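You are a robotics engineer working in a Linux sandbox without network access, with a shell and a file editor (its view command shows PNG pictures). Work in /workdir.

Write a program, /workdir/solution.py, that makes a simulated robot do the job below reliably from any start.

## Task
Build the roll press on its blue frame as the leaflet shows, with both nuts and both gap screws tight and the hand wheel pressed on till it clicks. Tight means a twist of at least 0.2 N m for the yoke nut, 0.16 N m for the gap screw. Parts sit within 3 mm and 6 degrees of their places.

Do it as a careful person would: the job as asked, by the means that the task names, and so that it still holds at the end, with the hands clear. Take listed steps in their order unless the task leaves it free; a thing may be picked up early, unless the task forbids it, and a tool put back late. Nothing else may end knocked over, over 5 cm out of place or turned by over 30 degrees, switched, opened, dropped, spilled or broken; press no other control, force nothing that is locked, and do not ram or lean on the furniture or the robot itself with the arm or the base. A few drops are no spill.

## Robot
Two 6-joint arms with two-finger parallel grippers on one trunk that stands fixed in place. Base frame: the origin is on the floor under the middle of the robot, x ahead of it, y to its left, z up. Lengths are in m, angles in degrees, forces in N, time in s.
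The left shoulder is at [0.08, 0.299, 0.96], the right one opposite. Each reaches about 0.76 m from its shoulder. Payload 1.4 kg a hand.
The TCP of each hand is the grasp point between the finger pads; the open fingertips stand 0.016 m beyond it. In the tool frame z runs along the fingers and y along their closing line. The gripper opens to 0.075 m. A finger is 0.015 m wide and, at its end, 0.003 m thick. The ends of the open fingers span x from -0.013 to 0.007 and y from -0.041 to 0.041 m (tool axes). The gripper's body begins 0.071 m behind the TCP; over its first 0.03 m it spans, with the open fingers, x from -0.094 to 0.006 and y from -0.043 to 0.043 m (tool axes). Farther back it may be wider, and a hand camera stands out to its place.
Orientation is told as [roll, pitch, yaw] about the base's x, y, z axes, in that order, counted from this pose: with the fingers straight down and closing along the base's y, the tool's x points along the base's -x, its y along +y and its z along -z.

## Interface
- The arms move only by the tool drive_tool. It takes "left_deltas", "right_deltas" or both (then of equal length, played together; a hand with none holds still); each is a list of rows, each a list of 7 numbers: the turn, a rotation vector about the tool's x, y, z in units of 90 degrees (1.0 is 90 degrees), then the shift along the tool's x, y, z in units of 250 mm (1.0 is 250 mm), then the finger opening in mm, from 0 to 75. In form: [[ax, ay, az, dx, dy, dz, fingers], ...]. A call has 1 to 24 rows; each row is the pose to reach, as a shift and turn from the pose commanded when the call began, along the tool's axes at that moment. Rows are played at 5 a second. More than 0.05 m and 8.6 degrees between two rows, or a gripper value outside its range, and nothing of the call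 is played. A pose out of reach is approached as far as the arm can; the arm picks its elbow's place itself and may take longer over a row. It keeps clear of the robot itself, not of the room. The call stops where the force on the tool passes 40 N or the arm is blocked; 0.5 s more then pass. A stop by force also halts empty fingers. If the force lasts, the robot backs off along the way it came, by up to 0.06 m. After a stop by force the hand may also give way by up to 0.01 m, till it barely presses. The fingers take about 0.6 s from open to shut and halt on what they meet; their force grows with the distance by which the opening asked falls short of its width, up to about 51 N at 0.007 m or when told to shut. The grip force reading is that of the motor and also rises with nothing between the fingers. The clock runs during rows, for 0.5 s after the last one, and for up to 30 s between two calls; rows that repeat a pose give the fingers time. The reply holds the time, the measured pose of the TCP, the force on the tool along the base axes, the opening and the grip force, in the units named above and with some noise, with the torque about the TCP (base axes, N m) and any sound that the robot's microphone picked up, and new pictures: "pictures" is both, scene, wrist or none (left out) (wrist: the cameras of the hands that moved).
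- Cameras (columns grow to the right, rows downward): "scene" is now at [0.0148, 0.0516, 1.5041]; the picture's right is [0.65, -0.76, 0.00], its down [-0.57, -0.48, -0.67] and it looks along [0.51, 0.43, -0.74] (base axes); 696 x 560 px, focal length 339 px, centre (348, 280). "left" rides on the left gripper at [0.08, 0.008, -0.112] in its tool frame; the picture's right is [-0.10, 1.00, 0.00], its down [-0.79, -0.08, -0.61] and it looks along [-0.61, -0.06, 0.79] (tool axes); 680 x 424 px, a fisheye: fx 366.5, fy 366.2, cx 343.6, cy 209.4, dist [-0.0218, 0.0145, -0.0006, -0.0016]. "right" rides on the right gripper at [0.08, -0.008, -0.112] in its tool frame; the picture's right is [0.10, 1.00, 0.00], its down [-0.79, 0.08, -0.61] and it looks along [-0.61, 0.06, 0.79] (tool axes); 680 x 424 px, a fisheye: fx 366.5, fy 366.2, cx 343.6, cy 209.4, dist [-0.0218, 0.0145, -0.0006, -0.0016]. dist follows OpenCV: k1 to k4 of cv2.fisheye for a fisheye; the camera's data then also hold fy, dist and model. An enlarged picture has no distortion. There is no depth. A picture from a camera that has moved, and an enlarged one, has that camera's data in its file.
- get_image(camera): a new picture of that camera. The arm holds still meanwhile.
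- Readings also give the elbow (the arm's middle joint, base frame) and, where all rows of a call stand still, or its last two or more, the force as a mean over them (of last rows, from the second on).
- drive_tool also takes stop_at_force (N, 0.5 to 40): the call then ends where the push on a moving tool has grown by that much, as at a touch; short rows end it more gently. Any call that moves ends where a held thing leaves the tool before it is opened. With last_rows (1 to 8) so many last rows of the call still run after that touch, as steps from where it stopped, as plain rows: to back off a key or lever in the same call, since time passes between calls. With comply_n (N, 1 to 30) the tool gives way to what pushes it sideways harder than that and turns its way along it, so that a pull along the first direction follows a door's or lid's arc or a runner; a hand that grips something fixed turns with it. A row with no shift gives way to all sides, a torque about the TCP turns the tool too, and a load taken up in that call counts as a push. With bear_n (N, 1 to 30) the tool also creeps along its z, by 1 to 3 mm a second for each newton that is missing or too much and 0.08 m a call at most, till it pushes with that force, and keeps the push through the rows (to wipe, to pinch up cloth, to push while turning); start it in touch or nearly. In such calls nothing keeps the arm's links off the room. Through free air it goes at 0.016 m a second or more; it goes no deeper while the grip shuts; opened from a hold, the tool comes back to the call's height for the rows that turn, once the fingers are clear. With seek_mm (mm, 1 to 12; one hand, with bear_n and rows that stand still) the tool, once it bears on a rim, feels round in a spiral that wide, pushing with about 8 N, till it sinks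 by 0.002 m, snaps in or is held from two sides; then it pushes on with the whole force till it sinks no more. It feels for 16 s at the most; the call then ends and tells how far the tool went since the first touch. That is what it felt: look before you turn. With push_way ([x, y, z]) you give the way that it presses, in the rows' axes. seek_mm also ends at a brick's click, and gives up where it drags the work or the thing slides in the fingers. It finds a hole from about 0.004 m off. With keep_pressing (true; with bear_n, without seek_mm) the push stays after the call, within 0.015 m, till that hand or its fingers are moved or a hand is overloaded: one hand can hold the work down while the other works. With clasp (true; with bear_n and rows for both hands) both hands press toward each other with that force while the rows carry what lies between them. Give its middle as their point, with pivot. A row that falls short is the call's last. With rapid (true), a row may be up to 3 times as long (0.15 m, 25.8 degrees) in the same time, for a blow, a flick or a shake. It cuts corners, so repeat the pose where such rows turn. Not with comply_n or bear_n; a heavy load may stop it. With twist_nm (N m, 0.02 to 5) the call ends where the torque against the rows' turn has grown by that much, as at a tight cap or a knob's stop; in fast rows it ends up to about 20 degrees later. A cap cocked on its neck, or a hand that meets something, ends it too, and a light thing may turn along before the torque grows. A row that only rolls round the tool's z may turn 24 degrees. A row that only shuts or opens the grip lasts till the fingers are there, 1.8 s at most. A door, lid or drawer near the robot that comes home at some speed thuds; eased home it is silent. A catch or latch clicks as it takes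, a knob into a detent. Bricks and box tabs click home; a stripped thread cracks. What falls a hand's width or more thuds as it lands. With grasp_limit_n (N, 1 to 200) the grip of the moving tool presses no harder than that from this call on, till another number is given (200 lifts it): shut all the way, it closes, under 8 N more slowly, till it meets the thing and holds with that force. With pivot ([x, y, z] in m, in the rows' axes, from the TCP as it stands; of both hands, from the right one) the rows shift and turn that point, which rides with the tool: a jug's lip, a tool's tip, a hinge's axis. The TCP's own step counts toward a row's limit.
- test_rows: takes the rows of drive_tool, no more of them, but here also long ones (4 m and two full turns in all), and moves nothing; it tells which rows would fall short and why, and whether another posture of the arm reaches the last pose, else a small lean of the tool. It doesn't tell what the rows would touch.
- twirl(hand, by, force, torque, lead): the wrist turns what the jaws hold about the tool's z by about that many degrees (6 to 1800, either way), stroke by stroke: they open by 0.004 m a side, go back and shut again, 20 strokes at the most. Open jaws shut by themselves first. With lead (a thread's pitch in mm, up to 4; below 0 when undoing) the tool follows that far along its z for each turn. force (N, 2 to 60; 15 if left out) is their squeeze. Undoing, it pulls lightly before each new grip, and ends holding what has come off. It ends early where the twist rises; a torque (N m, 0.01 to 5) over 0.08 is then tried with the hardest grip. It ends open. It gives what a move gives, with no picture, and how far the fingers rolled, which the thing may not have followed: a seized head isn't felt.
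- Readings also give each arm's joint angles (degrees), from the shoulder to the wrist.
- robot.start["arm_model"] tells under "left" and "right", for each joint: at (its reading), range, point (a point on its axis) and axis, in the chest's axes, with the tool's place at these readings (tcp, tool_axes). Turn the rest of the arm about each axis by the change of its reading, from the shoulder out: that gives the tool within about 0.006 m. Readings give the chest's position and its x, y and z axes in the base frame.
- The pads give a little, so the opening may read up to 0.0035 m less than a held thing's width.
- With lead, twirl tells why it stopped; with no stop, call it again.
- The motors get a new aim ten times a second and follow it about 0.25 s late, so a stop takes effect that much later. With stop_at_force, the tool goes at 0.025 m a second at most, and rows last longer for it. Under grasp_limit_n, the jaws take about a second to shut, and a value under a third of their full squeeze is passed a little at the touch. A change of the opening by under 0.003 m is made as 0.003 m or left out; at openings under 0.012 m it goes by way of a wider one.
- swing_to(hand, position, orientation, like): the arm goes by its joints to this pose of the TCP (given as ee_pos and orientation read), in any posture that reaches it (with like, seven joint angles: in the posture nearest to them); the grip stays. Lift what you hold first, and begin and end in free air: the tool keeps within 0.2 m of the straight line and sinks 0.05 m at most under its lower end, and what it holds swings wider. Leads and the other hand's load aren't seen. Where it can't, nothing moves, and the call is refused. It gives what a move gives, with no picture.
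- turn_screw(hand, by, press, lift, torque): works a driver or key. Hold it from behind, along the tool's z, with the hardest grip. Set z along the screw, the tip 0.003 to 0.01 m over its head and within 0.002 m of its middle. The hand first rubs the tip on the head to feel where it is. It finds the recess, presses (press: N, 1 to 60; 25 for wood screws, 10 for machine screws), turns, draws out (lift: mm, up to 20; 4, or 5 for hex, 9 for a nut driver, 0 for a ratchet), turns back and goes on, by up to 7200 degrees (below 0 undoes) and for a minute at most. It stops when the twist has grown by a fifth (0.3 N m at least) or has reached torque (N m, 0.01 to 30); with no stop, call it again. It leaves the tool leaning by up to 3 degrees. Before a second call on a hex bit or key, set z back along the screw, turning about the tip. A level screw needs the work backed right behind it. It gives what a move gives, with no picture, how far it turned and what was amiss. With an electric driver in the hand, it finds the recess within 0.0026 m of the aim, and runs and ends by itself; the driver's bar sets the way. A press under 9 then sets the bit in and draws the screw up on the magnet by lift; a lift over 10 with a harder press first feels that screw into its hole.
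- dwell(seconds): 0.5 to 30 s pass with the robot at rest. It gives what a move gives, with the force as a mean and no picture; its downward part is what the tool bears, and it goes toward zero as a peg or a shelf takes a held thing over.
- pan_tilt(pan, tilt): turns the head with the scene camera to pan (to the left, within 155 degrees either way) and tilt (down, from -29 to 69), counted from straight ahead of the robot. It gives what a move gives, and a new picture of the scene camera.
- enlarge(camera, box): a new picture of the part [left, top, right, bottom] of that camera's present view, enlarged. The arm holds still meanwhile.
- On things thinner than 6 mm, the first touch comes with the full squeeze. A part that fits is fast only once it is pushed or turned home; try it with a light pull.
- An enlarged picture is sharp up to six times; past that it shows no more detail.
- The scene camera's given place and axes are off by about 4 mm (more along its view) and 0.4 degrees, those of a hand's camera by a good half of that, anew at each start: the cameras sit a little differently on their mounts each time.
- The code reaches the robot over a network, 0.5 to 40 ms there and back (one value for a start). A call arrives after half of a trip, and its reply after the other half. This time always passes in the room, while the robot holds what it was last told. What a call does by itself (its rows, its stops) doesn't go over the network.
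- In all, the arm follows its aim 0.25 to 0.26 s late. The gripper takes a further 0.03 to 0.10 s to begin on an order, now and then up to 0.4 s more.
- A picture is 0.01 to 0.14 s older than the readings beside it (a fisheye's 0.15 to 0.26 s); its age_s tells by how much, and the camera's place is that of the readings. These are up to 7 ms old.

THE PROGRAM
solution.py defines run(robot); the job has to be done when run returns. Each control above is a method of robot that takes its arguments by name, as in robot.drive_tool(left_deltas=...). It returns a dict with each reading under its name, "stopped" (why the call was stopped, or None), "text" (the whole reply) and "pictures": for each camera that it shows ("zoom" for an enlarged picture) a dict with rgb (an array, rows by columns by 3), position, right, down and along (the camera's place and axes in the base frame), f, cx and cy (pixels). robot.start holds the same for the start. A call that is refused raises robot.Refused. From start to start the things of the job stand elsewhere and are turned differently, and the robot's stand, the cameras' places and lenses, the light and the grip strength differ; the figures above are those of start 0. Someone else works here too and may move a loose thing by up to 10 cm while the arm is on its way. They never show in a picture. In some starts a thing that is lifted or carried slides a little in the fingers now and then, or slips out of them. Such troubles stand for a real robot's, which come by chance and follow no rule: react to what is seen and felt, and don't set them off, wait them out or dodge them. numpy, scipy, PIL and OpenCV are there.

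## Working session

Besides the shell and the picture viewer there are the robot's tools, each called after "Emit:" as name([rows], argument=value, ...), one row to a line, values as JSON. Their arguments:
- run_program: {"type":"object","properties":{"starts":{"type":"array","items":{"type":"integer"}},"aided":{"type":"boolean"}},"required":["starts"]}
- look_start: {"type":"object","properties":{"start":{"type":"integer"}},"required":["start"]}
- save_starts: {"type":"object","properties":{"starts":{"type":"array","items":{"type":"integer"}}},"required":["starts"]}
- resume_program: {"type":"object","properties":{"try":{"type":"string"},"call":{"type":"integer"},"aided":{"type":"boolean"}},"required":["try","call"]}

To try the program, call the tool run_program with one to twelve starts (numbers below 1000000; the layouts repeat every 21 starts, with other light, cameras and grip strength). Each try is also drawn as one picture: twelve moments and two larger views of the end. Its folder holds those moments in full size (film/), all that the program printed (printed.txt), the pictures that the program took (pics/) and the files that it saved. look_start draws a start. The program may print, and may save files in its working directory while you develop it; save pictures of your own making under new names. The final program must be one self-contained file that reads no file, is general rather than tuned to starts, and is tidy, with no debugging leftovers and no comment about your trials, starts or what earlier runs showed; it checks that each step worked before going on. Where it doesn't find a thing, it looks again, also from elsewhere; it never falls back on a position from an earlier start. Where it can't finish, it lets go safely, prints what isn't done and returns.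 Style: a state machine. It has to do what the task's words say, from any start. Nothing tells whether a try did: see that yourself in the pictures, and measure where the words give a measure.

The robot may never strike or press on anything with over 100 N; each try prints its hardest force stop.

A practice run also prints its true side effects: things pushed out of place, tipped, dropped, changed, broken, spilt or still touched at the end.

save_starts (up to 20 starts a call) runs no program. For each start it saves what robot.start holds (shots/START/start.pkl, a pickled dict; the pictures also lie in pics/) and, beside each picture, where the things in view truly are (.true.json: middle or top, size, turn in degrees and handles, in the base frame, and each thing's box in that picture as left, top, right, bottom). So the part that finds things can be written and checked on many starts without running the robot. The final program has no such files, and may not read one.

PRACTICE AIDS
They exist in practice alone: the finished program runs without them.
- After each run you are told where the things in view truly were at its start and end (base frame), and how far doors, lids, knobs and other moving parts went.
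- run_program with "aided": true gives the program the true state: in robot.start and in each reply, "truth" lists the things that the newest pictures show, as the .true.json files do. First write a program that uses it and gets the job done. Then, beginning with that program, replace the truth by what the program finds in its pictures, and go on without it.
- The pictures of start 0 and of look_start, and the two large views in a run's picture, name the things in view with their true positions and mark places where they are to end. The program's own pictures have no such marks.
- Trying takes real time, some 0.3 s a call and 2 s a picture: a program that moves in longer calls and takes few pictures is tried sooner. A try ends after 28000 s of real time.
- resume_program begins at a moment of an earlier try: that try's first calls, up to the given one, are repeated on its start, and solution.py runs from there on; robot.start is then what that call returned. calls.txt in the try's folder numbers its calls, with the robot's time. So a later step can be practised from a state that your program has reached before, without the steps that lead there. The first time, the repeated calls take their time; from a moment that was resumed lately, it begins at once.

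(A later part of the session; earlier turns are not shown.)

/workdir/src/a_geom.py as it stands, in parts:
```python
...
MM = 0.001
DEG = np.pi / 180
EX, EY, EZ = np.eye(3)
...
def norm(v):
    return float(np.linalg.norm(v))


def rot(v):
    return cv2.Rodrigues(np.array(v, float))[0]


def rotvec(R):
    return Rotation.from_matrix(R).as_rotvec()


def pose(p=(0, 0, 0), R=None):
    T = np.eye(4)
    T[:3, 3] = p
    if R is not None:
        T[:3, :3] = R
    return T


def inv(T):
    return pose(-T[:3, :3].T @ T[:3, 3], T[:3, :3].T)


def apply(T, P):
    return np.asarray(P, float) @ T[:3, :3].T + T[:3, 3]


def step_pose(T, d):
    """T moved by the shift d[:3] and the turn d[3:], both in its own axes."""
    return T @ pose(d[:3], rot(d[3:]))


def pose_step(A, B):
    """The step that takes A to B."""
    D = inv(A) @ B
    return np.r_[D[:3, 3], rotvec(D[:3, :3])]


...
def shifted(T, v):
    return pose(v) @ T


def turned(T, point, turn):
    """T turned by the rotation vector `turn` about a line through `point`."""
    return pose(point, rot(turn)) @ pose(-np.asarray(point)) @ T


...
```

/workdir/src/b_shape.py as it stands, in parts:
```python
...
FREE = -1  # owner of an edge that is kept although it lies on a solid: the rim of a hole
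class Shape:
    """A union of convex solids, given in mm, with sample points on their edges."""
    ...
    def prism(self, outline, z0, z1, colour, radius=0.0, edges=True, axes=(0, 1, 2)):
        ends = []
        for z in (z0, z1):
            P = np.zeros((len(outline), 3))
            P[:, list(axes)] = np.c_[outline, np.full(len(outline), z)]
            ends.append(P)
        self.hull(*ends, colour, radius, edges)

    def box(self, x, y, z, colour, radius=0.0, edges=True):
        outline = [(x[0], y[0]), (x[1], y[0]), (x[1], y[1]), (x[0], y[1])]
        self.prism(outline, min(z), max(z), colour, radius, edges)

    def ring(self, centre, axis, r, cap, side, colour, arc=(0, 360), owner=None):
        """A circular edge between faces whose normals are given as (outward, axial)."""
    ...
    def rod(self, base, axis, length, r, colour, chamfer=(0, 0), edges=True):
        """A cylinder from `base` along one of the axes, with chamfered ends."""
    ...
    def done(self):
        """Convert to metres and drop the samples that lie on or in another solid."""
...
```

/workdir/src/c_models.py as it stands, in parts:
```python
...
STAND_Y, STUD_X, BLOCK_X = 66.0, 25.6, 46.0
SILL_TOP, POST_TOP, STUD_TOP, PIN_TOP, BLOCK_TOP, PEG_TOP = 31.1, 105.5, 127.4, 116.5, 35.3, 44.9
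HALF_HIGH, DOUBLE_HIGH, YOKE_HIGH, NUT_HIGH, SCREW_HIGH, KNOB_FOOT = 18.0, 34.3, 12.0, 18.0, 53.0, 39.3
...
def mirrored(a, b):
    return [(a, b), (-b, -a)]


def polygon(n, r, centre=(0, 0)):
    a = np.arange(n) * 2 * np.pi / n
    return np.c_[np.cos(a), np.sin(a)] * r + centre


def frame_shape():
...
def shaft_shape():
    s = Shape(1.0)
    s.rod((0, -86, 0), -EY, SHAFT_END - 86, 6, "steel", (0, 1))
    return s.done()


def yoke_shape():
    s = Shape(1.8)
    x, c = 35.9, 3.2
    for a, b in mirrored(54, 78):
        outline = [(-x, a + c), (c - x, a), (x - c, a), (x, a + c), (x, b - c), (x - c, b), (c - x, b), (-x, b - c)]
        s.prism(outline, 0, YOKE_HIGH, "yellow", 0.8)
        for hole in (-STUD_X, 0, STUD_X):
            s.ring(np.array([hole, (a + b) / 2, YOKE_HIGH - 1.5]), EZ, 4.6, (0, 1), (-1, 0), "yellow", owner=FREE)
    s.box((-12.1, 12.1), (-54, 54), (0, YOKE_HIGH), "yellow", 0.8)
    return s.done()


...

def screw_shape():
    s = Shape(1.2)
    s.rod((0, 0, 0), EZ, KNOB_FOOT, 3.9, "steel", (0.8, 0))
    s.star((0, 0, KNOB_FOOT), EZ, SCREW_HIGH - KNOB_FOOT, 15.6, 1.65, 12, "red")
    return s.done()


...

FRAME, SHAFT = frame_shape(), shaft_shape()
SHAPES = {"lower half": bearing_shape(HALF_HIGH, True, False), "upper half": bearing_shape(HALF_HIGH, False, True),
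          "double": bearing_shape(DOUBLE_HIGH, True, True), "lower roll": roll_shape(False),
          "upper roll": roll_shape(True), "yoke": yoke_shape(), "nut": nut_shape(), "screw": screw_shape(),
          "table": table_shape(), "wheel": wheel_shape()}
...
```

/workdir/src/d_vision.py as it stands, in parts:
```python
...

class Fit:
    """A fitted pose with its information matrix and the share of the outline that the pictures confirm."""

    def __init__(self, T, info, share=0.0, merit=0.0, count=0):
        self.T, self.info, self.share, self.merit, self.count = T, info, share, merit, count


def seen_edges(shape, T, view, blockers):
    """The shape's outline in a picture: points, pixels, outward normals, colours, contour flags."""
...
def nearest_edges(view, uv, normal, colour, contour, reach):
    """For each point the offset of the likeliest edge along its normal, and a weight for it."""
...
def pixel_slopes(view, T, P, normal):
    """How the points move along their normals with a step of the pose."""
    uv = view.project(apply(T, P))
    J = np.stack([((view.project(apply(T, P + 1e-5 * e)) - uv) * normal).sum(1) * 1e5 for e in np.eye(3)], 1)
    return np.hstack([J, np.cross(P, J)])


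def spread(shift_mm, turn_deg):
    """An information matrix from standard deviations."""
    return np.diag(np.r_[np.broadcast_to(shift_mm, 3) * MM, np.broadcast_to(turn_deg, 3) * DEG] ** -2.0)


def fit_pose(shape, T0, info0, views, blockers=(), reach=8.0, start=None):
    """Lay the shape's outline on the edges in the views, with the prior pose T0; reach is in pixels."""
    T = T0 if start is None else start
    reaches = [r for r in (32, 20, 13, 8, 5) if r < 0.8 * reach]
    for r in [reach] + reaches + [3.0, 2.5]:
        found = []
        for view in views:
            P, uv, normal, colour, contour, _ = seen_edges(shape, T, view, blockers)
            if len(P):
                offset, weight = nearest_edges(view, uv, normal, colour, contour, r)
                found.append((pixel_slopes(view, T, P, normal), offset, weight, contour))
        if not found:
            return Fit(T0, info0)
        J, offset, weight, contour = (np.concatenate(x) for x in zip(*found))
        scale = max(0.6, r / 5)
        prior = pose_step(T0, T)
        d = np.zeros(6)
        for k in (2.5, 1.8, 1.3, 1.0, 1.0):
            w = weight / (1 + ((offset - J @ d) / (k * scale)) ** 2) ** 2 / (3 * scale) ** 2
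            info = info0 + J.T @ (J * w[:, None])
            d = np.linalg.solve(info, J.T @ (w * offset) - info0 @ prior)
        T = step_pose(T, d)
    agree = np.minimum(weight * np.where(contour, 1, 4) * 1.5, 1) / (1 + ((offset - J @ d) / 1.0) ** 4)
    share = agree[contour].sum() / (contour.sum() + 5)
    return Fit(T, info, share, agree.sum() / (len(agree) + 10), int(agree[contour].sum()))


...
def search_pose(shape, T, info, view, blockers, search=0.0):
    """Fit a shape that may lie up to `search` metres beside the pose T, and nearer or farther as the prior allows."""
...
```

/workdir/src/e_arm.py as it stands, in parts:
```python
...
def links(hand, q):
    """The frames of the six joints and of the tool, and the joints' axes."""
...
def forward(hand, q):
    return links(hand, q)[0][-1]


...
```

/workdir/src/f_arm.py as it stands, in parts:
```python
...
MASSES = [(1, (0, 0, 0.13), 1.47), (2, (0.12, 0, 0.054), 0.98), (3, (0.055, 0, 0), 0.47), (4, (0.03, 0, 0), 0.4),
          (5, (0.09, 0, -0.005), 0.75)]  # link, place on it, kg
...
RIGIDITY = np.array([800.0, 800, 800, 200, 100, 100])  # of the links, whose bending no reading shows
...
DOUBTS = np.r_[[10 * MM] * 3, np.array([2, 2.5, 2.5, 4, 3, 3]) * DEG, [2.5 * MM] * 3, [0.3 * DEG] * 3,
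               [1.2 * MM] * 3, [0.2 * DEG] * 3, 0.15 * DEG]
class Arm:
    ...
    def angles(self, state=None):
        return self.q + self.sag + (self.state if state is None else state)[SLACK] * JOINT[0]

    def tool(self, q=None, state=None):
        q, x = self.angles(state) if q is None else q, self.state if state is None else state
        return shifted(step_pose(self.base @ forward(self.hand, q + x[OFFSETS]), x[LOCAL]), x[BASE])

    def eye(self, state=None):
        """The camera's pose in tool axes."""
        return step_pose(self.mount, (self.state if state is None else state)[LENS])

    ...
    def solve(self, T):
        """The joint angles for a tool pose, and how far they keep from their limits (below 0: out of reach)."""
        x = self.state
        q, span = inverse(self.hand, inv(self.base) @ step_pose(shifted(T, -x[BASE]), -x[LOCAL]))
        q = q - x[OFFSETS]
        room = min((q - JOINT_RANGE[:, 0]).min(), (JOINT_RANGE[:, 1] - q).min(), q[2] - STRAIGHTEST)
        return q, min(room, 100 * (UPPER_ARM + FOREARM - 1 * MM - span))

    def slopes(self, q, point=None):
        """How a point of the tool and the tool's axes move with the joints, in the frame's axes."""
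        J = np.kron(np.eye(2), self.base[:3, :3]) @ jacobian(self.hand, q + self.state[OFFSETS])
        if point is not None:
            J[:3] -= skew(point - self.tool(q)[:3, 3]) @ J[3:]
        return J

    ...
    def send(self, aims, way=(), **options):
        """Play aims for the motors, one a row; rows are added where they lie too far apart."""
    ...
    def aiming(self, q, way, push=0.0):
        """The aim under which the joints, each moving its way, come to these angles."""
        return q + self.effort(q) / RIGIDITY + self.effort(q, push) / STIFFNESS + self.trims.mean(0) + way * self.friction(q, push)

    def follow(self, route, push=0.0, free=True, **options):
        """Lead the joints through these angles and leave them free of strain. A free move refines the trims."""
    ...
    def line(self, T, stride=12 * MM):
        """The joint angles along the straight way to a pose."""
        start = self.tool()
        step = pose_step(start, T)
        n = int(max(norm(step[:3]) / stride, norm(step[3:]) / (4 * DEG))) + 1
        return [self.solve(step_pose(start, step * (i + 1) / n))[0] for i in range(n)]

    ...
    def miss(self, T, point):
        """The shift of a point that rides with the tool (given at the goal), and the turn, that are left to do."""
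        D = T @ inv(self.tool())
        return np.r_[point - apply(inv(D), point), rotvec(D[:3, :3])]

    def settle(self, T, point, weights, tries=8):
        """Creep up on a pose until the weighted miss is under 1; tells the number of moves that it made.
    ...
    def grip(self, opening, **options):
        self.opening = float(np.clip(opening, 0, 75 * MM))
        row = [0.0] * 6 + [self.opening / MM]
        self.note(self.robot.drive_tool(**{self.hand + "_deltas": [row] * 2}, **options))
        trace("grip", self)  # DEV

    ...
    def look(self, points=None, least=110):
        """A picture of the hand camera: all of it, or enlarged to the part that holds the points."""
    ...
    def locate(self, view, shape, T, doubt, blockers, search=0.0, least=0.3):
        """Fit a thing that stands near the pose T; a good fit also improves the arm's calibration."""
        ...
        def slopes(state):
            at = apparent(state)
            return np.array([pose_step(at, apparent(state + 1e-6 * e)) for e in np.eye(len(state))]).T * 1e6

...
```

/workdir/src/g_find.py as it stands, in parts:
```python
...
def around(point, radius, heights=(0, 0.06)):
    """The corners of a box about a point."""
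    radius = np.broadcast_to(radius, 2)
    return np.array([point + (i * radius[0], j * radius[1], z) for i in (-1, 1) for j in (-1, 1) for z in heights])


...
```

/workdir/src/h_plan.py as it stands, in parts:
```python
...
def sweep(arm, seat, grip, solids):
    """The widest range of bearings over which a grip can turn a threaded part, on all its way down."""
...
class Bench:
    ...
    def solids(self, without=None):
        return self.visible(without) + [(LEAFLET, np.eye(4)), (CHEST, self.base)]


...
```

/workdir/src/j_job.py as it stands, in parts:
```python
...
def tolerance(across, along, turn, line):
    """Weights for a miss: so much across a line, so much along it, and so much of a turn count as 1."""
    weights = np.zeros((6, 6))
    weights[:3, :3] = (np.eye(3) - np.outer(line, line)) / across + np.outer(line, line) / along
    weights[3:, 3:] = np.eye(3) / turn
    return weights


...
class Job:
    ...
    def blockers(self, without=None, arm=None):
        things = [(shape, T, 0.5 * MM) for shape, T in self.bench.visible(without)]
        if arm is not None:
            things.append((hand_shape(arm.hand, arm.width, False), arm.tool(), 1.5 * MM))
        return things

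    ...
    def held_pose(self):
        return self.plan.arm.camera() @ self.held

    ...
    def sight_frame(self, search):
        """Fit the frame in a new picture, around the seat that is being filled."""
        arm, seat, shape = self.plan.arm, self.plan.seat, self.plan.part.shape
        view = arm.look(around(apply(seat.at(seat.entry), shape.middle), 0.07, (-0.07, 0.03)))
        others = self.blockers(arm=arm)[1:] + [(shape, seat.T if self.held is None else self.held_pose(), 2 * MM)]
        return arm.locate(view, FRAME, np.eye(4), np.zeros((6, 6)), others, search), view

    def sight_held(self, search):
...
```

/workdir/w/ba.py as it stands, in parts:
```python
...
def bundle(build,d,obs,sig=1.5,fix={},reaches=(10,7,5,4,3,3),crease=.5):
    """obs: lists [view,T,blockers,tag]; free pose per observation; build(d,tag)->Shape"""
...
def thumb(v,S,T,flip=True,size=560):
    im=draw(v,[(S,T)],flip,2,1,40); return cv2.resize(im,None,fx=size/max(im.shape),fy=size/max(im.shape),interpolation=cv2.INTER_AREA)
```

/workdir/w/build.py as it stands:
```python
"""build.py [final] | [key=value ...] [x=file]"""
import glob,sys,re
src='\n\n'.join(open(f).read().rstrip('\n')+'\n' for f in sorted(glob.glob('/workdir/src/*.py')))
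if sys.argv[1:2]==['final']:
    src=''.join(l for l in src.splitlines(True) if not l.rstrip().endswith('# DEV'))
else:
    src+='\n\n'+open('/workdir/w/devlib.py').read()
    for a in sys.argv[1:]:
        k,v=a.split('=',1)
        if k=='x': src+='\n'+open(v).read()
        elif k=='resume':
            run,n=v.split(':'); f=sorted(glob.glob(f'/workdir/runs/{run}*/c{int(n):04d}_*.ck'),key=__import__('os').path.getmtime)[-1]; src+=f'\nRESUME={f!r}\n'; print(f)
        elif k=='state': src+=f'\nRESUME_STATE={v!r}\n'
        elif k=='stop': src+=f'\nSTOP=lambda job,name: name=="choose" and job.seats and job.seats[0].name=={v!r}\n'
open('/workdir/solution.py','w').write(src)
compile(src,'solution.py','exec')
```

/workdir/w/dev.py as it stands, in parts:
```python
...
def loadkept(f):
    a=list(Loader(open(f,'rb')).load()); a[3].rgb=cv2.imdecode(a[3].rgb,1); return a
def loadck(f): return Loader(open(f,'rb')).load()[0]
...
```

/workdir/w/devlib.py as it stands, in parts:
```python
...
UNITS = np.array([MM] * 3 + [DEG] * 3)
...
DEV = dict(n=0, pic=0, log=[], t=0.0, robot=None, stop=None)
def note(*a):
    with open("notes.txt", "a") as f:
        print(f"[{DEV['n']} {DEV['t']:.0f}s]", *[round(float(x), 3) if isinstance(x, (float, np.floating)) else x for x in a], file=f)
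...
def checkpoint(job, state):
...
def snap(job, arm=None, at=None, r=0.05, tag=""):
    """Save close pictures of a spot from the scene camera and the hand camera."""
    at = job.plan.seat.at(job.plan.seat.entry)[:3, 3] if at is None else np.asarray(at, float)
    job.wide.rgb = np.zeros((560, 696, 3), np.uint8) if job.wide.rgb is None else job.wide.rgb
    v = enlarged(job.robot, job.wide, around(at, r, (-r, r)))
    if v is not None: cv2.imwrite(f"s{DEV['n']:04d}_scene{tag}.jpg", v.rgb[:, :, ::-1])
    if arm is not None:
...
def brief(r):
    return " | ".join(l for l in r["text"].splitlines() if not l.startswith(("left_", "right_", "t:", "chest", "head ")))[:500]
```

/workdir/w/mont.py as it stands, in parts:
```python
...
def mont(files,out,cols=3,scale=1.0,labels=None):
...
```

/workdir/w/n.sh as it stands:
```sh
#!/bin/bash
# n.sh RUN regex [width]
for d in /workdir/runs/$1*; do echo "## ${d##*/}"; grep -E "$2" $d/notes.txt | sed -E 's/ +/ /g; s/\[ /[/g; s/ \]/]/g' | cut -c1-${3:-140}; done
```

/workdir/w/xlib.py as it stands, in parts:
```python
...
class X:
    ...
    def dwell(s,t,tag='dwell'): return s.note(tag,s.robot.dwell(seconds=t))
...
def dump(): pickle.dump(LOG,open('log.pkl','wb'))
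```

```bash
cd /workdir; cat > w/t31.py <<'E'
exec(open('/workdir/w/ba.py').read())
def addyoke(s,d,z):
    x,c,h=d['x'],d['c'],d['h']
    for a, b in mirrored(66-d['w'], 66+d['w']):
        outline = [(-x, a + c), (c - x, a), (x - c, a), (x, a + c), (x, b - c), (x - c, b), (c - x, b), (-x, b - c)]
        s.prism(outline, z, z+h, "yellow", d['r'])
        for hole in (-STUD_X, 0, STUD_X):
            s.ring(np.array([hole, (a + b) / 2, z+h]), EZ, d['hr'] if hole else d['hm'], (0, 1), (-1, 1), "steel", owner=FREE)
    s.box((-d['bw'], d['bw']), (d['w']-66, 66-d['w']), (z, z+d['bh']), "yellow", d['br'])
def build(d,tag):
    s=Shape(1.8)
    if tag=='y': addyoke(s,d,0); return s.done()
    if tag=='n':
        s=Shape(.6); s.rod((0,0,0),EZ,d['nb'],d['nr'],'bronze',(d['nc'],0)); s.rod((0,0,d['nb']),EZ,d['nh']-d['nb'],d['nR'],'bronze'); return s.done()
    s=Shape(2.5)
    s.box((-69.2, 69.2), (-104.7, 104.7), (0, 12.9), "blue", 1.9)
    for y in mirrored(57, 75):
        s.box((-36, 36), y, (12.9, SILL_TOP), "blue", 1.8)
        for x in mirrored(15.3, 36): s.box(x, y, (SILL_TOP, d['top']), "blue", 2.6)
    for x in mirrored(35.8, 56.2): s.box(x, (-22, 22), (12.9, BLOCK_TOP), "blue", 2.9)
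    for i in (-1, 1):
        for j in (-1, 1):
            if i!=j: s.rod((i * STUD_X, j * STAND_Y, d['top']), EZ, d['stud'] - d['top'], d['sr'], "steel", (0, 1))
            s.rod((i * BLOCK_X, j * 11, BLOCK_TOP), EZ, PEG_TOP - BLOCK_TOP, 2.9, "steel", (0, 0.6))
            s.prism(polygon(6, 7, (i * 58, j * 93)), 12.9, 18.8, "steel")
    addyoke(s,d,d['top']); return s.done()
obs=[]
for f in sum([glob.glob(f'runs/{p}') for p in ('025*/k0361_frame*','026*/k0374*','027*/k0379*','027*/k0389*','027*/k0395*')],[]):
    shape,T,info,v,bl,search,fit=loadkept(f); obs.append([v,fit.T,[b for b in bl if b[0] is not SHAPES['yoke'] and len(b[0].solids)!=3 or b[0].size<.05],'f'])
for f in sum([glob.glob(f'runs/{p}') for p in ('025*/k03[34]*yoke*','025*/k0361_yoke*')],[]):
    shape,T,info,v,bl,search,fit=loadkept(f); obs.append([v,fit.T,bl,'y'])
for f in sum([glob.glob(f'runs/{p}') for p in ('026*/k*nut*','027*/k*nut*')],[]):
    shape,T,info,v,bl,search,fit=loadkept(f); obs.append([v,fit.T,bl,'n'])
d=dict(x=35.9,c=3.2,h=12,w=12,r=.8,hr=5.8,hm=5.6,bw=12.1,bh=12,br=.8,top=105.5,stud=127.4,sr=3.7,nb=6,nr=7.5,nc=.5,nh=18,nR=11.5)
d=bundle(build,d,obs,sig=.7,fix=dict(nh=.01),reaches=(16,12,8,6,4,3,3,2.5))
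S={t:build(d,t) for t in 'fyn'}
mont([thumb(o[0],S[o[3]],o[1],size=640) for o in (obs[3],obs[4],obs[6],obs[-1])],'w/m1.png',2,1,['']*4)
for o in obs[:5]: print(o[1][:3,3]/MM,rotvec(o[1][:3,:3])/DEG)
E
OMP_NUM_THREADS=1 python3 w/t31.py
```

```text
x=35.78(0.14) c=3.20(0.13) h=11.21(0.14) w=12.07(0.08) r=-0.21(0.24) hr=5.04(0.15) hm=4.65(0.20) bw=12.51(0.13) bh=11.35(0.18) br=1.02(0.34) top=105.66(0.22) stud=127.59(0.31) sr=3.53(0.16) nb=6.19(0.03) nr=7.81(0.03) nc=0.35(0.05) nh=18.00(0.01) nR=11.81(0.04) res [0.36 0.21 0.32 0.34 0.58 0.17 0.22 0.15 0.22 0.23 0.48 0.3  0.27 0.44]
[0.48 0.07 2.03] [ 0.24 -0.21  0.45]
[0.73 1.67 1.69] [-0.14  0.07 -0.82]
[-0.75  6.4   0.79] [-1.22 -0.11 -1.85]
[-0.45  7.4   0.39] [-0.83 -0.28 -1.54]
[-4.65 -1.73  0.79] [0.17 2.86 0.05]
```

View /workdir/w/m1.png

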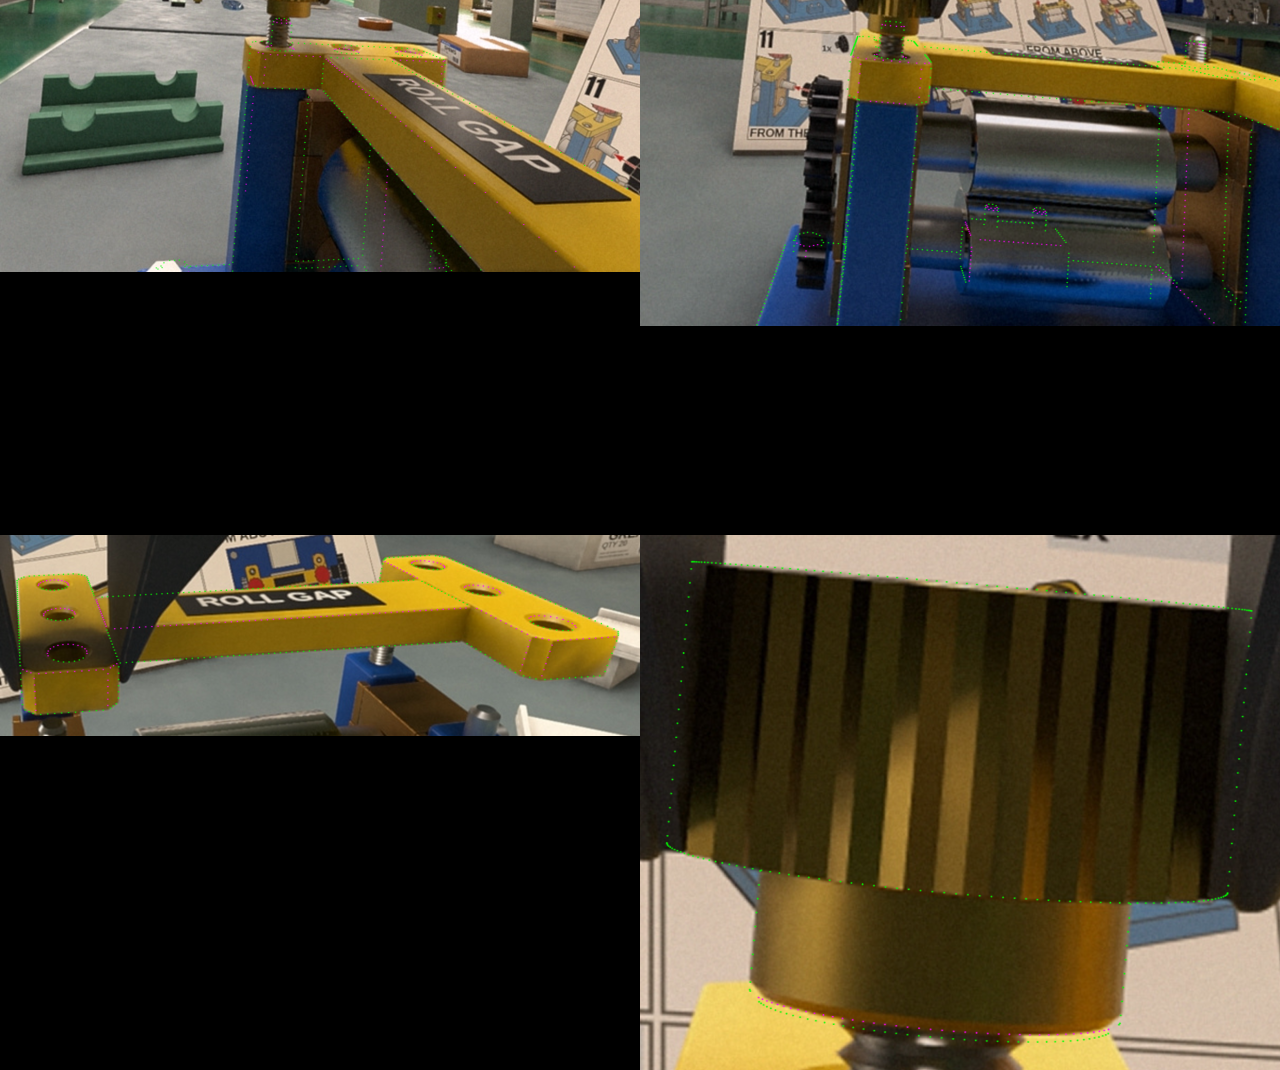

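```bash
cd /workdir; python3 - <<'E'
p='src/c_models.py'; s=open(p).read()
a=s.index('def yoke_shape():'); b=s.index('def screw_shape():')
s=s[:a]+'''def add_yoke(s, z):
    x, c = 35.9, 3.1
    for a, b in mirrored(54, 78):
        outline = [(-x, a + c), (c - x, a), (x - c, a), (x, a + c), (x, b - c), (x - c, b), (c - x, b), (-x, b - c)]
        s.prism(outline, z, z + YOKE_HIGH, "yellow", 0.8)
    s.box((-12.2, 12.2), (-54, 54), (z, z + YOKE_HIGH), "yellow", 0.8)
    return s


def nut_shape():
    s = Shape(0.8)
    s.rod((0, 0, 0), EZ, 6, 7.6, "bronze", (0.4, 0))
    s.rod((0, 0, 6), EZ, NUT_HIGH - 6, 11.6, "bronze")
    s.ring(np.array([0, 0, NUT_HIGH]), EZ, 4.5, (0, 1), (-1, 0), "bronze", owner=FREE)
    return s.done()


'''+s[b:]
s=s.replace('''            s.prism(polygon(6, 7, (i * 58, j * 93)), 12.9, 18.8, "steel")
    return s.done()''','''            s.prism(polygon(6, 7, (i * 58, j * 93)), 12.9, 18.8, "steel")
    return s''')
s=s.replace('FRAME, SHAFT = frame_shape(), shaft_shape()','FRAME, YOKED, SHAFT = frame_shape().done(), add_yoke(frame_shape(), POST_TOP).done(), shaft_shape()')
s=s.replace('"yoke": yoke_shape()','"yoke": add_yoke(Shape(1.8), 0).done()')
open(p,'w').write(s)
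E
cat > w/t32.py <<'E'
exec(open('/workdir/w/dev.py').read())
from scipy.optimize import least_squares
job=loadck('runs/025_start12/c0361_choose.ck')
obs={'left':[],'right':[]}
for run,lo,hi in (('022_start12',0,325),('025_start12',326,361),('026_start12',362,377),('027_start12',378,400)):
    L={e['n']:e for e in pickle.load(open(f'runs/{run}/log.pkl','rb')) if e['tag']=='locate'}
    for f in sorted(glob.glob(f'runs/{run}/k*_frame.pkl')):
        n=int(f.split('/')[-1][1:5])
        if not lo<=n<=hi or n not in L or L[n]['weight']>1.5: continue
        shape,T,info,v,bl,search,fit=loadkept(f)
        if n>=361: shape=YOKED; bl=[b for b in bl if b[0] is not SHAPES['yoke']]
        g=fit_pose(shape,fit.T,spread(20,5),[v],bl,20 if n>=361 else 4)
        obs[L[n]['hand']].append((n,L[n],inv(g.T)@v.T,g.T,v.T,g.info,g.share))
pickle.dump(obs,open('w/obs12.pkl','wb'))
E
OMP_NUM_THREADS=1 python3 w/t32.py
cat > w/t33.py <<'E'
exec(open('/workdir/w/dev.py').read())
from scipy.optimize import least_squares
job=loadck('runs/025_start12/c0361_choose.ck'); obs=pickle.load(open('w/obs12.pkl','rb'))
def grav(hand,q):
    frames, axes = links(hand, q); t=np.zeros(6)
    for link, place, mass in MASSES:
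        for j in range(link + 1): t[j] += np.cross(apply(frames[link], place) - frames[j][:3, 3], 9.81 * mass * EZ) @ axes[j]
    return t
for arm in job.arms:
  O=obs[arm.hand]
  for mode in ('plain','grav','scale'):
    def res(x,show=False):
        out=[]
        for n,e,C,Tf,Tv,info,sh in O:
            q=e['angles']+x[3:9]
            if mode!='plain': q=q-grav(arm.hand,q)/RIGIDITY*x[15:21]
            if mode=='scale': q=q+(q-[0,1,1,.7,1.57,0])*x[21:27]
            cam=shifted(arm.base@forward(arm.hand,q),x[:3])@step_pose(arm.mount,x[9:15])
            d=pose_step(Tf,Tv@inv(cam)); J=arm.slopes(q,np.zeros(3))[:,0]
            cov=np.linalg.inv(info)+np.linalg.inv(spread(.4,.1))+np.outer(J,J)*(.15*DEG)**2
            r=np.linalg.solve(np.linalg.cholesky(cov),d); out.append(r)
            if show and (n>360 or r@r>25): print(n,round(sh,2),(e['angles']/DEG).round(),d/UNITS,'sd',np.sqrt(np.diag(cov))/UNITS,round(r@r))
        return np.r_[np.concatenate(out),x[:15]/DOUBTS[:15],(x[15:21]-1)/2,x[21:]/.02]
    r=least_squares(res,np.r_[arm.state[:15],np.ones(6),np.zeros(6)],x_scale=np.r_[DOUBTS[:15],np.ones(6),np.ones(6)*.01],loss='soft_l1',max_nfev=15)
    print(arm.hand,len(O),mode,round(r.cost,1),'off',r.x[3:9]/DEG,'g',r.x[15:21],'s',r.x[21:]*100)
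    if mode=='grav': res(r.x,True)
  print('ekf',arm.state[3:9]/DEG)
E
OMP_NUM_THREADS=1 python3 w/t33.py | sed -E 's/ +/ /g'
```

```text
left 17 plain 33.8 off [-0.08 0.16 0.09 -1.2 0.15 -2.92] g [1. 1. 1. 1. 1. 1.] s [0. 0. 0. 0. 0. 0.]
left 17 grav 31.7 off [-0.12 -0.46 0.2 -1.13 0.15 -2.95] g [1. 0.23 0.57 0.34 1.63 0.97] s [0. 0. 0. 0. 0. 0.]
48 0.77 [ 25. 58. 39. 56. 102. 25.] [-0.91 2.67 -1.72 0.11 0.25 0.23] sd [0.86 1.46 0.43 0.12 0.14 0.19] 47
298 0.58 [ 25. 57. 40. 56. 102. 24.] [ 0.41 1.59 -0.74 0.24 -0.79 -0.49] sd [1.14 1.46 0.52 0.15 0.48 0.22] 36
361 0.71 [ 26. 50. 51. 52. 101. 26.] [ 0.44 -0.47 -0.03 -0.13 -0. -0.3 ] sd [0.87 1.47 0.44 0.13 0.15 0.21] 5
left 17 scale 30.7 off [-0.1 -0.46 -0. -1.52 0.14 -2.97] g [1. 0.71 0.24 1.51 1.21 0.96] s [-0.18 -0.41 0.45 0.9 -0.66 0.03]
ekf [-0.08 0.07 -0.23 -0.81 0.05 -2.98]
right 20 plain 72.0 off [-0.08 0.86 -1.47 -2.1 -0.35 0.71] g [1. 1. 1. 1. 1. 1.] s [0. 0. 0. 0. 0. 0.]
right 20 grav 71.6 off [-0.02 0.19 -1.41 -2.14 -0.24 0.79] g [1. 0.31 0.54 0.76 0.8 1. ] s [0. 0. 0. 0. 0. 0.]
28 0.75 [28. 39. 57. 75. 89. -2.] [-1.03 3.92 -0.88 0.36 0.17 -0.07] sd [0.98 1.52 0.6 0.17 0.21 0.21] 26
374 0.71 [ 29. 62. 44. 33. 54. -32.] [-0.42 0.2 0.13 -0.57 -0.01 -0.25] sd [1.02 1.56 0.44 0.23 0.19 0.33] 8
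379 0.71 [ 29. 62. 42. 35. 55. -32.] [ 1.65 -2.7 0.52 -0.56 -0.13 -0.49] sd [1.03 1.59 0.45 0.23 0.22 0.31] 11
385 0.57 [ 29. 62. 43. 34. 55. -33.] [-0.4 -4.56 0.49 -0.01 0.9 0.6 ] sd [1.09 1.64 0.47 0.25 0.22 0.39] 56
389 0.53 [ 29. 63. 42. 34. 55. -33.] [-1.47 -4.57 1.2 -0.33 1.13 -0.19] sd [1.08 1.56 0.45 0.25 0.24 0.37] 52
395 0.61 [ 44. 63. 41. 37. 128. 33.] [ 2.39 1.85 -0.91 -0.35 -1.62 0.28] sd [1.07 1.5 0.42 0.15 0.36 0.24] 43
right 20 scale 70.7 off [-0.06 0.12 -1.1 -2.38 -0.25 0.78] g [1. 0.15 0.63 1.04 0.84 1. ] s [ 0.11 -0.17 -0.26 0.05 0.09 -0.07]
ekf [-0.51 0.97 -0.82 -2.95 -0.51 0.37]
```

```bash
cd /workdir; cat >> w/dev.py <<'E'
def drawres(v,shape,T,bl,scale=2,reach=5,flip=True):
    im=cv2.resize((255*(v.rgb/255)**.75).astype(np.uint8)[:,:,::-1],None,fx=scale,fy=scale,interpolation=cv2.INTER_CUBIC).copy()
    P,uv,nr,col,con,idx=seen_edges(shape,T,v,bl); off,w=nearest_edges(v,uv,nr,col,con,reach)
    for u,n,o,k,c in zip((uv+.5)*scale-.5,nr,off,w,con):
        a=tuple((u*16).astype(int)); b=tuple(((u+n*o*scale*4)*16).astype(int))
        if k>.05: cv2.line(im,a,b,(0,0,255),1,cv2.LINE_AA,4)
        cv2.circle(im,a,20,((0,255,0) if c else (255,0,255)) if k>.05 else (255,255,0),-1,cv2.LINE_AA,4)
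    return im[::-1,::-1].copy() if flip else im
E
cat > w/t34.py <<'E'
exec(open('/workdir/w/dev.py').read())
ims=[]
for f in ('027*/k0389*','027*/k0395*'):
    shape,T,info,v,bl,search,fit=loadkept(glob.glob('runs/'+f)[0]); bl=[b for b in bl if b[0] is not SHAPES['yoke']]
    best=None
    for k in range(25):
        rng=np.random.default_rng(k); st=step_pose(np.eye(4),np.r_[rng.normal(0,2,3)*MM,0,0,0])
        g=fit_pose(YOKED,np.eye(4),spread(5,1.5),[v],bl,13,st)
        if best is None or g.merit>best.merit: best=g
    print(v.rgb.shape,v.f,best.share,best.merit,pose_step(np.eye(4),best.T)/UNITS,apply(best.T,[-.0256,.066,.127])/MM)
    im=drawres(v,YOKED,best.T,bl); ims.append(im[im.shape[0]//2+60:,im.shape[1]//4:])
cv2.imwrite('w/m1.png',np.vstack(ims))
E
OMP_NUM_THREADS=1 python3 w/t34.py
```

```text
(680, 680, 3) [437.8 437.8] 0.6888804021500309 0.5049218658779308 [-0.58  6.17  0.23  0.84 -0.2   0.59] [-27.29  70.03 128.09]
(680, 680, 3) [443.8 443.8] 0.6553114071057503 0.5515801271600846 [-1.04 -2.2   1.92 -0.    0.21 -0.34] [-25.79  63.96 129.  ]
```

View /workdir/w/m1.png

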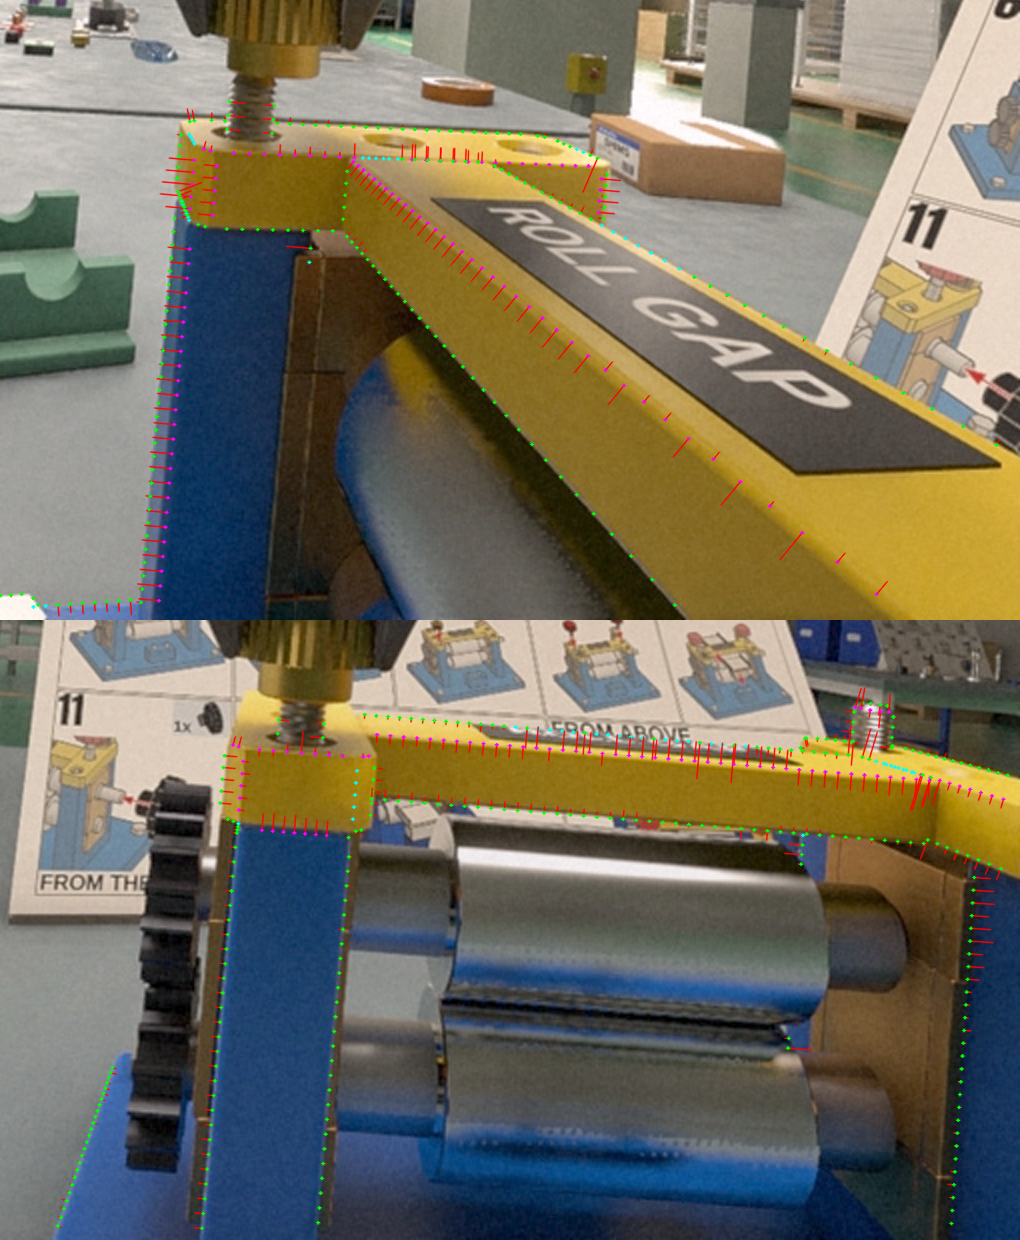

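```bash
cd /workdir; python3 - <<'E'
p='src/d_vision.py'; s=open(p).read()
s=s.replace('''                found.append((pixel_slopes(view, T, P, normal), offset, weight, contour))
''','''                rough = np.hypot(1, MODEL_ERROR * view.f[0] / np.linalg.norm(apply(T, P) - view.T[:3, 3], axis=1))
                found.append((pixel_slopes(view, T, P, normal), offset, weight, contour, rough))
''')
s=s.replace('''        J, offset, weight, contour = (np.concatenate(x) for x in zip(*found))
        scale = max(0.6, r / 5)
''','''        J, offset, weight, contour, rough = (np.concatenate(x) for x in zip(*found))
        scale = np.maximum(0.6 * rough, r / 5)
''')
s=s.replace("((offset - J @ d) / 1.0) ** 4)","((offset - J @ d) / rough) ** 4)")
s=s.replace('''class Fit:''','''MODEL_ERROR = 0.15 * MM  # how far the shapes may be from the real things


class Fit:''')
open(p,'w').write(s)
p='src/j_job.py'; s=open(p).read()
s=s.replace('''        others = self.blockers(arm=arm)[1:] + [(shape, seat.T if self.held is None else self.held_pose(), 2 * MM)]
        return arm.locate(view, FRAME, np.eye(4), np.zeros((6, 6)), others, search), view
''','''        yoked = all(s.kind != "yoke" for s in self.seats)
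        others = [b for b in self.blockers(arm=arm)[1:] if not (yoked and b[0] is SHAPES["yoke"])]
        others.append((shape, seat.T if self.held is None else self.held_pose(), 2 * MM))
        return arm.locate(view, YOKED if yoked else FRAME, np.eye(4), np.zeros((6, 6)), others, search), view
''')
open(p,'w').write(s)
E
cat > w/x32.py <<'E'
def EXPERIMENT(job):
    plan=job.plan; arm,seat=plan.arm,plan.seat; shape=plan.part.shape
    job.held=None; arm.weight=0
    arm.doubt=arm.doubt+np.diag((DOUBTS*.3)**2)
    low,high=sweep(arm,seat,plan.grip,job.bench.solids())
    rise=7.5*MM
    def at(b,r): return seat.at(r)@pose(R=rot(b*EZ))@plan.grip.T
    def arc(a,b,r0,r1): 
        n=int(abs(b-a)/(7.5*DEG))+1
        return [arm.solve(at(a+(b-a)*s,r0+(r1-r0)*s))[0] for s in np.arange(1,n+1)/n]
    def st(tag,T): note(tag,arm.miss(T,seat.at(rise-13.5*MM)[:3,3]*[1,1,0]+[0,0,.135])/UNITS,'F',arm.force,'Tq',arm.torque,'w',arm.width/MM)
    def see():
        f,view=job.sight_frame(4*MM)
        v=arm.look(around(seat.at(rise)[:3,3],.02,(-.01,.025)),70)
        fit=search_pose(shape,seat.at(rise),spread((.5,.5,2),.3),v,job.blockers(arm=arm),3*MM)
        note('nut',round(fit.share,2),pose_step(seat.T,fit.T)/UNITS); return (fit.T[2,3]-seat.T[2,3]) if fit.share>.3 else rise
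    rise=see()
    for k in range(30):
        arm.opening=plan.grip.width+10*MM
        arm.follow(arc(low,high,rise,rise),free=False); st('back',at(high,rise))
        if k%4==0: rise=see()
        arm.grip(0,grasp_limit_n=25)
        drop=1.5*MM*(high-low)/(2*np.pi)
        arm.follow(arc(high,low,rise,rise-drop),push=np.r_[2*seat.way,0,0,0],free=False,twist_nm=.3); rise=max(0,rise-drop); st(f'turn {k}',at(low,rise))
        if arm.stopped: break
        arm.grip(plan.grip.width+10*MM)
    r=job.robot.dwell(seconds=1); arm.note(r); st('dwell',at(low,rise)); note(brief(r))
    arm.grip(plan.grip.width+10*MM); see(); snap(job,arm,r=.03)
    checkpoint(job,job.insert)
E
python3 w/build.py x=w/x32.py resume=027:399
```

```text
/workdir/runs/027_start12/c0399_insert.ck
```

Emit:
resume_program(try="027_start12", call=399)

```text
start 12: the program ran to its end; ended at 922 s after 143 calls; force stops 0; side effects: none; picture: runs/028_start12/film.png
truly, at the start (base frame, m): 
truly, at the end (base frame, m): lower roll middle [0.59, 0.015, 0.789], turned 180.0 degrees; long-ended upper roll middle [0.59, 0.005, 0.824], turned 0.0 degrees; press yoke middle [0.591, 0.01, 0.852], turned -90.0 degrees; half bearing middle [0.59, -0.056, 0.781], turned -90.0 degrees; double bearing middle [0.59, -0.056, 0.807], turned -90.0 degrees; half bearing middle [0.59, 0.076, 0.833], turned -90.0 degrees; feed table middle [0.638, -0.191, 0.758], turned -127.0 degrees; half bearing middle [0.59, 0.076, 0.781], turned -90.0 degrees; double bearing middle [0.59, 0.076, 0.807], turned -90.0 degrees; half bearing middle [0.59, -0.056, 0.833], turned -90.0 degrees; feed table middle [0.743, -0.317, 0.758], turned -66.0 degrees; yoke nut middle [0.634, -0.281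, 0.749], turned -104.0 degrees; gap screw middle [0.565, -0.292, 0.77], turned -96.0 degrees; yoke nut middle [0.564, 0.076, 0.867], turned -39.0 degrees; gap screw middle [0.559, -0.352, 0.77], turned -96.0 degrees; hand wheel middle [0.458, -0.196, 0.776], turned 15.0 degrees
```

```bash
cd /workdir; w/n.sh 028 . 140 | awk 'NR<16 || /nut|STOP|TEXT|dwell|turn (1|2)[0-9]/'
```

```text
## 028_start12
[400 0s] locate 0.63 [2.02 -0.09 2.31 0.26 -0.33 -0.32] chi 0.1
[401 0s] nut 0.89 [0.06 -0.1 7.03 -0.07 0.25 -0.]
[402 605s] back [0.41 2. 5.43 0.48 -0.61 0.45] F [1.1 -0.5 -0.5] Tq [-0. 0.01 -0.02] w 33.1
[403 605s] locate 0.57 [-2.93 2.47 0.04 0.09 -0.07 0.15] chi 2.5
[404 605s] nut 0.71 [-0.19 0.3 7.06 -0. -0.08 -0.]
[406 611s] turn 0 [3.17 0.9 6.13 0.91 -1.12 -0.53] F [-1.9 -1.21 -0.] Tq [-0.09 -0. 0.03] w 22.2
[408 616s] back [0.98 1.33 6.66 0.5 -0.67 0.39] F [-2. -0.71 -0.4] Tq [0. -0.01 -0.04] w 33.5
[410 622s] turn 1 [3.75 0.89 6.73 0.69 -1.44 -0.58] F [-2.2 -0.71 -0.8] Tq [0.02 0.1 -0.01] w 22.2
[412 627s] back [0.77 0.32 4.77 0.33 -0.52 0.24] F [-1.9 -1.51 -0.6] Tq [0. -0.03 0.] w 33.5
[414 632s] turn 2 [2.97 1.5 5.11 0.97 -0.97 -0.18] F [0.39 3.1 1.4] Tq [-0.1 0.05 0.04] w 22.6
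[416 637s] back [-0.56 0.33 3.35 0.24 -0.44 0.32] F [0.7 0.2 0.3] Tq [-0.02 -0.02 -0.] w 32.8
[418 643s] turn 3 [1.68 1.19 3.94 0.85 -0.75 -0.45] F [-1.7 -1.1 -0.6] Tq [-0.07 -0.03 0.01] w 22.2
[420 648s] back [-0.08 0.75 3.92 0.29 -0.48 0.36] F [0.1 0.4 0.5] Tq [-0.02 -0. -0.03] w 33.5
[421 648s] locate 0.57 [-1.66 1.41 0. -0.03 -0.1 0.12] chi 1.2
[422 648s] nut 0.77 [-0.14 0.38 5.99 0.01 -0.04 -0.]
[440 690s] nut 0.8 [0.48 0.29 4.79 0.06 0.04 -0.]
[450 716s] turn 10 [2.3 1.49 4.82 1.09 -1.14 -0.45] F [0.1 0.5 -0.2] Tq [-0.06 0.04 0.07] w 22.6
[454 727s] turn 11 [1.79 1.02 2.88 0.78 -0.89 -0.33] F [-3.49 -2.41 -0.4] Tq [-0.04 -0.01 0.02] w 22.2
[458 732s] nut 0.71 [0.03 0.4 2.66 0.01 -0.02 -0.]
[460 739s] turn 12 [2.52 0.4 2.99 0.77 -1.03 -0.64] F [-3.4 -1.01 0.3] Tq [-0.04 0.08 0.04] w 22.2
[464 749s] turn 13 [1.95 1.24 4.78 0.87 -0.96 -0.24] F [1.19 2.8 1.3] Tq [-0.05 -0. 0.02] w 22.6
[468 760s] turn 14 [1.74 0.75 4.38 0.92 -0.71 -0.5] F [-1.6 -0.7 -0.4] Tq [-0.04 -0. 0.06] w 22.6
[472 770s] turn 15 [1.38 1.29 3.13 0.76 -0.77 -0.38] F [-2.6 -0.51 0.5] Tq [-0.03 -0.04 0.01] w 22.2
[476 775s] nut 0.85 [0.12 0.26 2.33 0.06 -0.02 0.]
[478 781s] turn 16 [0.75 1.65 4.91 0.82 -0.81 -0.65] F [-0.4 0.3 -0.7] Tq [-0.14 -0.01 0.02] w 22.2
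[482 792s] turn 17 [1.71 1.89 4.95 0.93 -1.03 -0.4] F [-0. 0.9 0.8] Tq [-0.04 -0. -0.01] w 22.6
[486 802s] turn 18 [0.91 0.72 3.85 0.83 -0.77 -0.54] F [-2.29 -3.41 0.1] Tq [-0.03 -0.02 -0.] w 22.2
[490 813s] turn 19 [2.09 1.61 3.25 0.83 -1.13 -0.14] F [0.29 2. 2.6] Tq [-0.03 -0. -0.02] w 22.2
[494 818s] nut 0.86 [0.19 0.19 1.25 0.04 0.02 -0.]
[496 825s] turn 20 [1.25 0.86 4.48 0.71 -0.85 -0.69] F [-2.39 -2.31 -0.8] Tq [-0.08 -0.01 0.03] w 22.6
[500 834s] turn 21 [1.13 1.2 2.71 0.74 -0.62 -0.61] F [-2.59 -2.51 -0.2] Tq [-0.08 -0.01 -0.01] w 22.6
[504 845s] turn 22 [1.46 0.71 4.83 0.81 -0.96 -0.47] F [-0.7 1. 0.1] Tq [-0.1 0.07 0.04] w 22.2
[508 855s] turn 23 [1.16 0.77 3.83 0.76 -0.82 -0.52] F [-1.2 -1.6 -2.2] Tq [-0.13 -0.07 -0.02] w 22.2
[512 860s] nut 0.72 [0.18 0.17 0.14 0.02 0.01 -0.]
[514 867s] turn 24 [1.29 1.62 3.78 0.87 -0.8 -0.14] F [-3. -1.41 -0.3] Tq [-0.04 -0.02 0.01] w 22.6
[518 878s] turn 25 [1.61 1.07 4.25 0.61 -0.98 -0.34] F [1.79 2.11 0.2] Tq [-0.15 -0.03 -0.03] w 22.6
[522 888s] turn 26 [2.04 0.64 4.42 0.74 -0.91 -0.59] F [0.3 -0.3 -0.2] Tq [-0.03 0.03 0.02] w 22.2
[526 898s] turn 27 [-3.19 0.18 4.19 0.34 -0.31 -0.95] F [0.8 -1.4 -2.5] Tq [-0.13 -0.04 0.09] w 22.6
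[530 902s] nut 0.72 [0.22 0.02 -0.58 0.02 0.01 0.]
[532 908s] turn 28 [-3.16 0.2 3.87 0.24 -0.15 -1.08] F [0.8 -0.5 -0.5] Tq [-0.15 0.01 0.19] w 22.2
[536 918s] turn 29 [-3.1 0.04 3.61 0.33 -0.36 -0.78] F [0.4 -0.1 -2.3] Tq [-0.11 -0.03 0.07] w 22.2
[538 920s] dwell [-2.6 0.93 3.54 0.33 -0.37 -0.47] F [0.36 -0.23 -0.12] Tq [0.01 0. 0.04] w 33.5
[541 921s] nut 0.75 [-0.08 -0.35 -0.29 -0.01 -0.01 -0.]
[542 921s] == insert left nut
```

```bash
cd /workdir; cat > w/x33.py <<'E'
def EXPERIMENT(job):
    plan=job.plan; arm,seat=plan.arm,plan.seat; shape=plan.part.shape
    low,high=sweep(arm,seat,plan.grip,job.bench.solids())
    def at(b): return seat.T@pose(R=rot(b*EZ))@plan.grip.T
    def arc(a,b):
        n=int(abs(b-a)/(7.5*DEG))+1
        return [arm.solve(at(a+(b-a)*s))[0] for s in np.arange(1,n+1)/n]
    b=high-20*DEG
    arm.follow(arc(low,b),free=False)
    arm.settle(at(b),at(b)[:3,3],tolerance(1.5*MM,1*MM,2*DEG,EZ),4)
    arm.grip(0,grasp_limit_n=200)
    T0=arm.tool(); q0=arm.angles()
    for k in range(1,26):
        T=turned(T0,seat.T[:3,3],-k*1.5*DEG*EZ); q=arm.solve(T)[0]
        way=np.sign(q-arm.solve(turned(T,seat.T[:3,3],DEG*EZ))[0])
        arm.send([arm.aiming(q,way)]*2)
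        lag=arm.miss(T,T[:3,3])
        tq=arm.torque+np.cross(arm.tool()[:3,3]-seat.T[:3,3],arm.force)
        note(k*1.5,'lag',lag/UNITS,'F',arm.force,'Tq',tq,'w',arm.width/MM)
        if k%6==1:
            v=arm.look(around(seat.T[:3,3],.018,(-.003,.02)),70); cv2.imwrite(f"s{DEV['n']:04d}_hand.jpg", v.rgb[::-1, ::-1, ::-1])
    arm.grip(plan.grip.width+10*MM)
E
python3 w/build.py x=w/x33.py resume=028:542
```

```text
/workdir/runs/028_start12/c0542_insert.ck
```

Emit:
resume_program(try="028_start12", call=542, aided=true)

```text
start 12: the program ran to its end; ended at 952 s after 34 calls; force stops 0; side effects: none; picture: runs/029_start12/film.png
truly, at the start (base frame, m): 
truly, at the end (base frame, m): lower roll middle [0.59, 0.015, 0.789], turned 180.0 degrees; long-ended upper roll middle [0.59, 0.005, 0.824], turned 0.0 degrees; press yoke middle [0.591, 0.01, 0.852], turned -90.0 degrees; half bearing middle [0.59, -0.056, 0.781], turned -90.0 degrees; double bearing middle [0.59, -0.056, 0.807], turned -90.0 degrees; half bearing middle [0.59, 0.076, 0.833], turned -90.0 degrees; feed table middle [0.638, -0.191, 0.758], turned -127.0 degrees; half bearing middle [0.59, 0.076, 0.781], turned -90.0 degrees; double bearing middle [0.59, 0.076, 0.807], turned -90.0 degrees; half bearing middle [0.59, -0.056, 0.833], turned -90.0 degrees; feed table middle [0.743, -0.317, 0.758], turned -66.0 degrees; yoke nut middle [0.564, 0.076, 0.867], turned -51.0 degrees; hand wheel middle [0.458, -0.196, 0.776], turned 15.0 degrees; roll holder middle [0.489, 0.287, 0.756], turned -77.0 degrees; wheel holder middle [0.463, -0.203, 0.75], turned -74.0 degrees; leaflet middle [0.904, -0.009, 0.873], turned -78.0 degrees
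```

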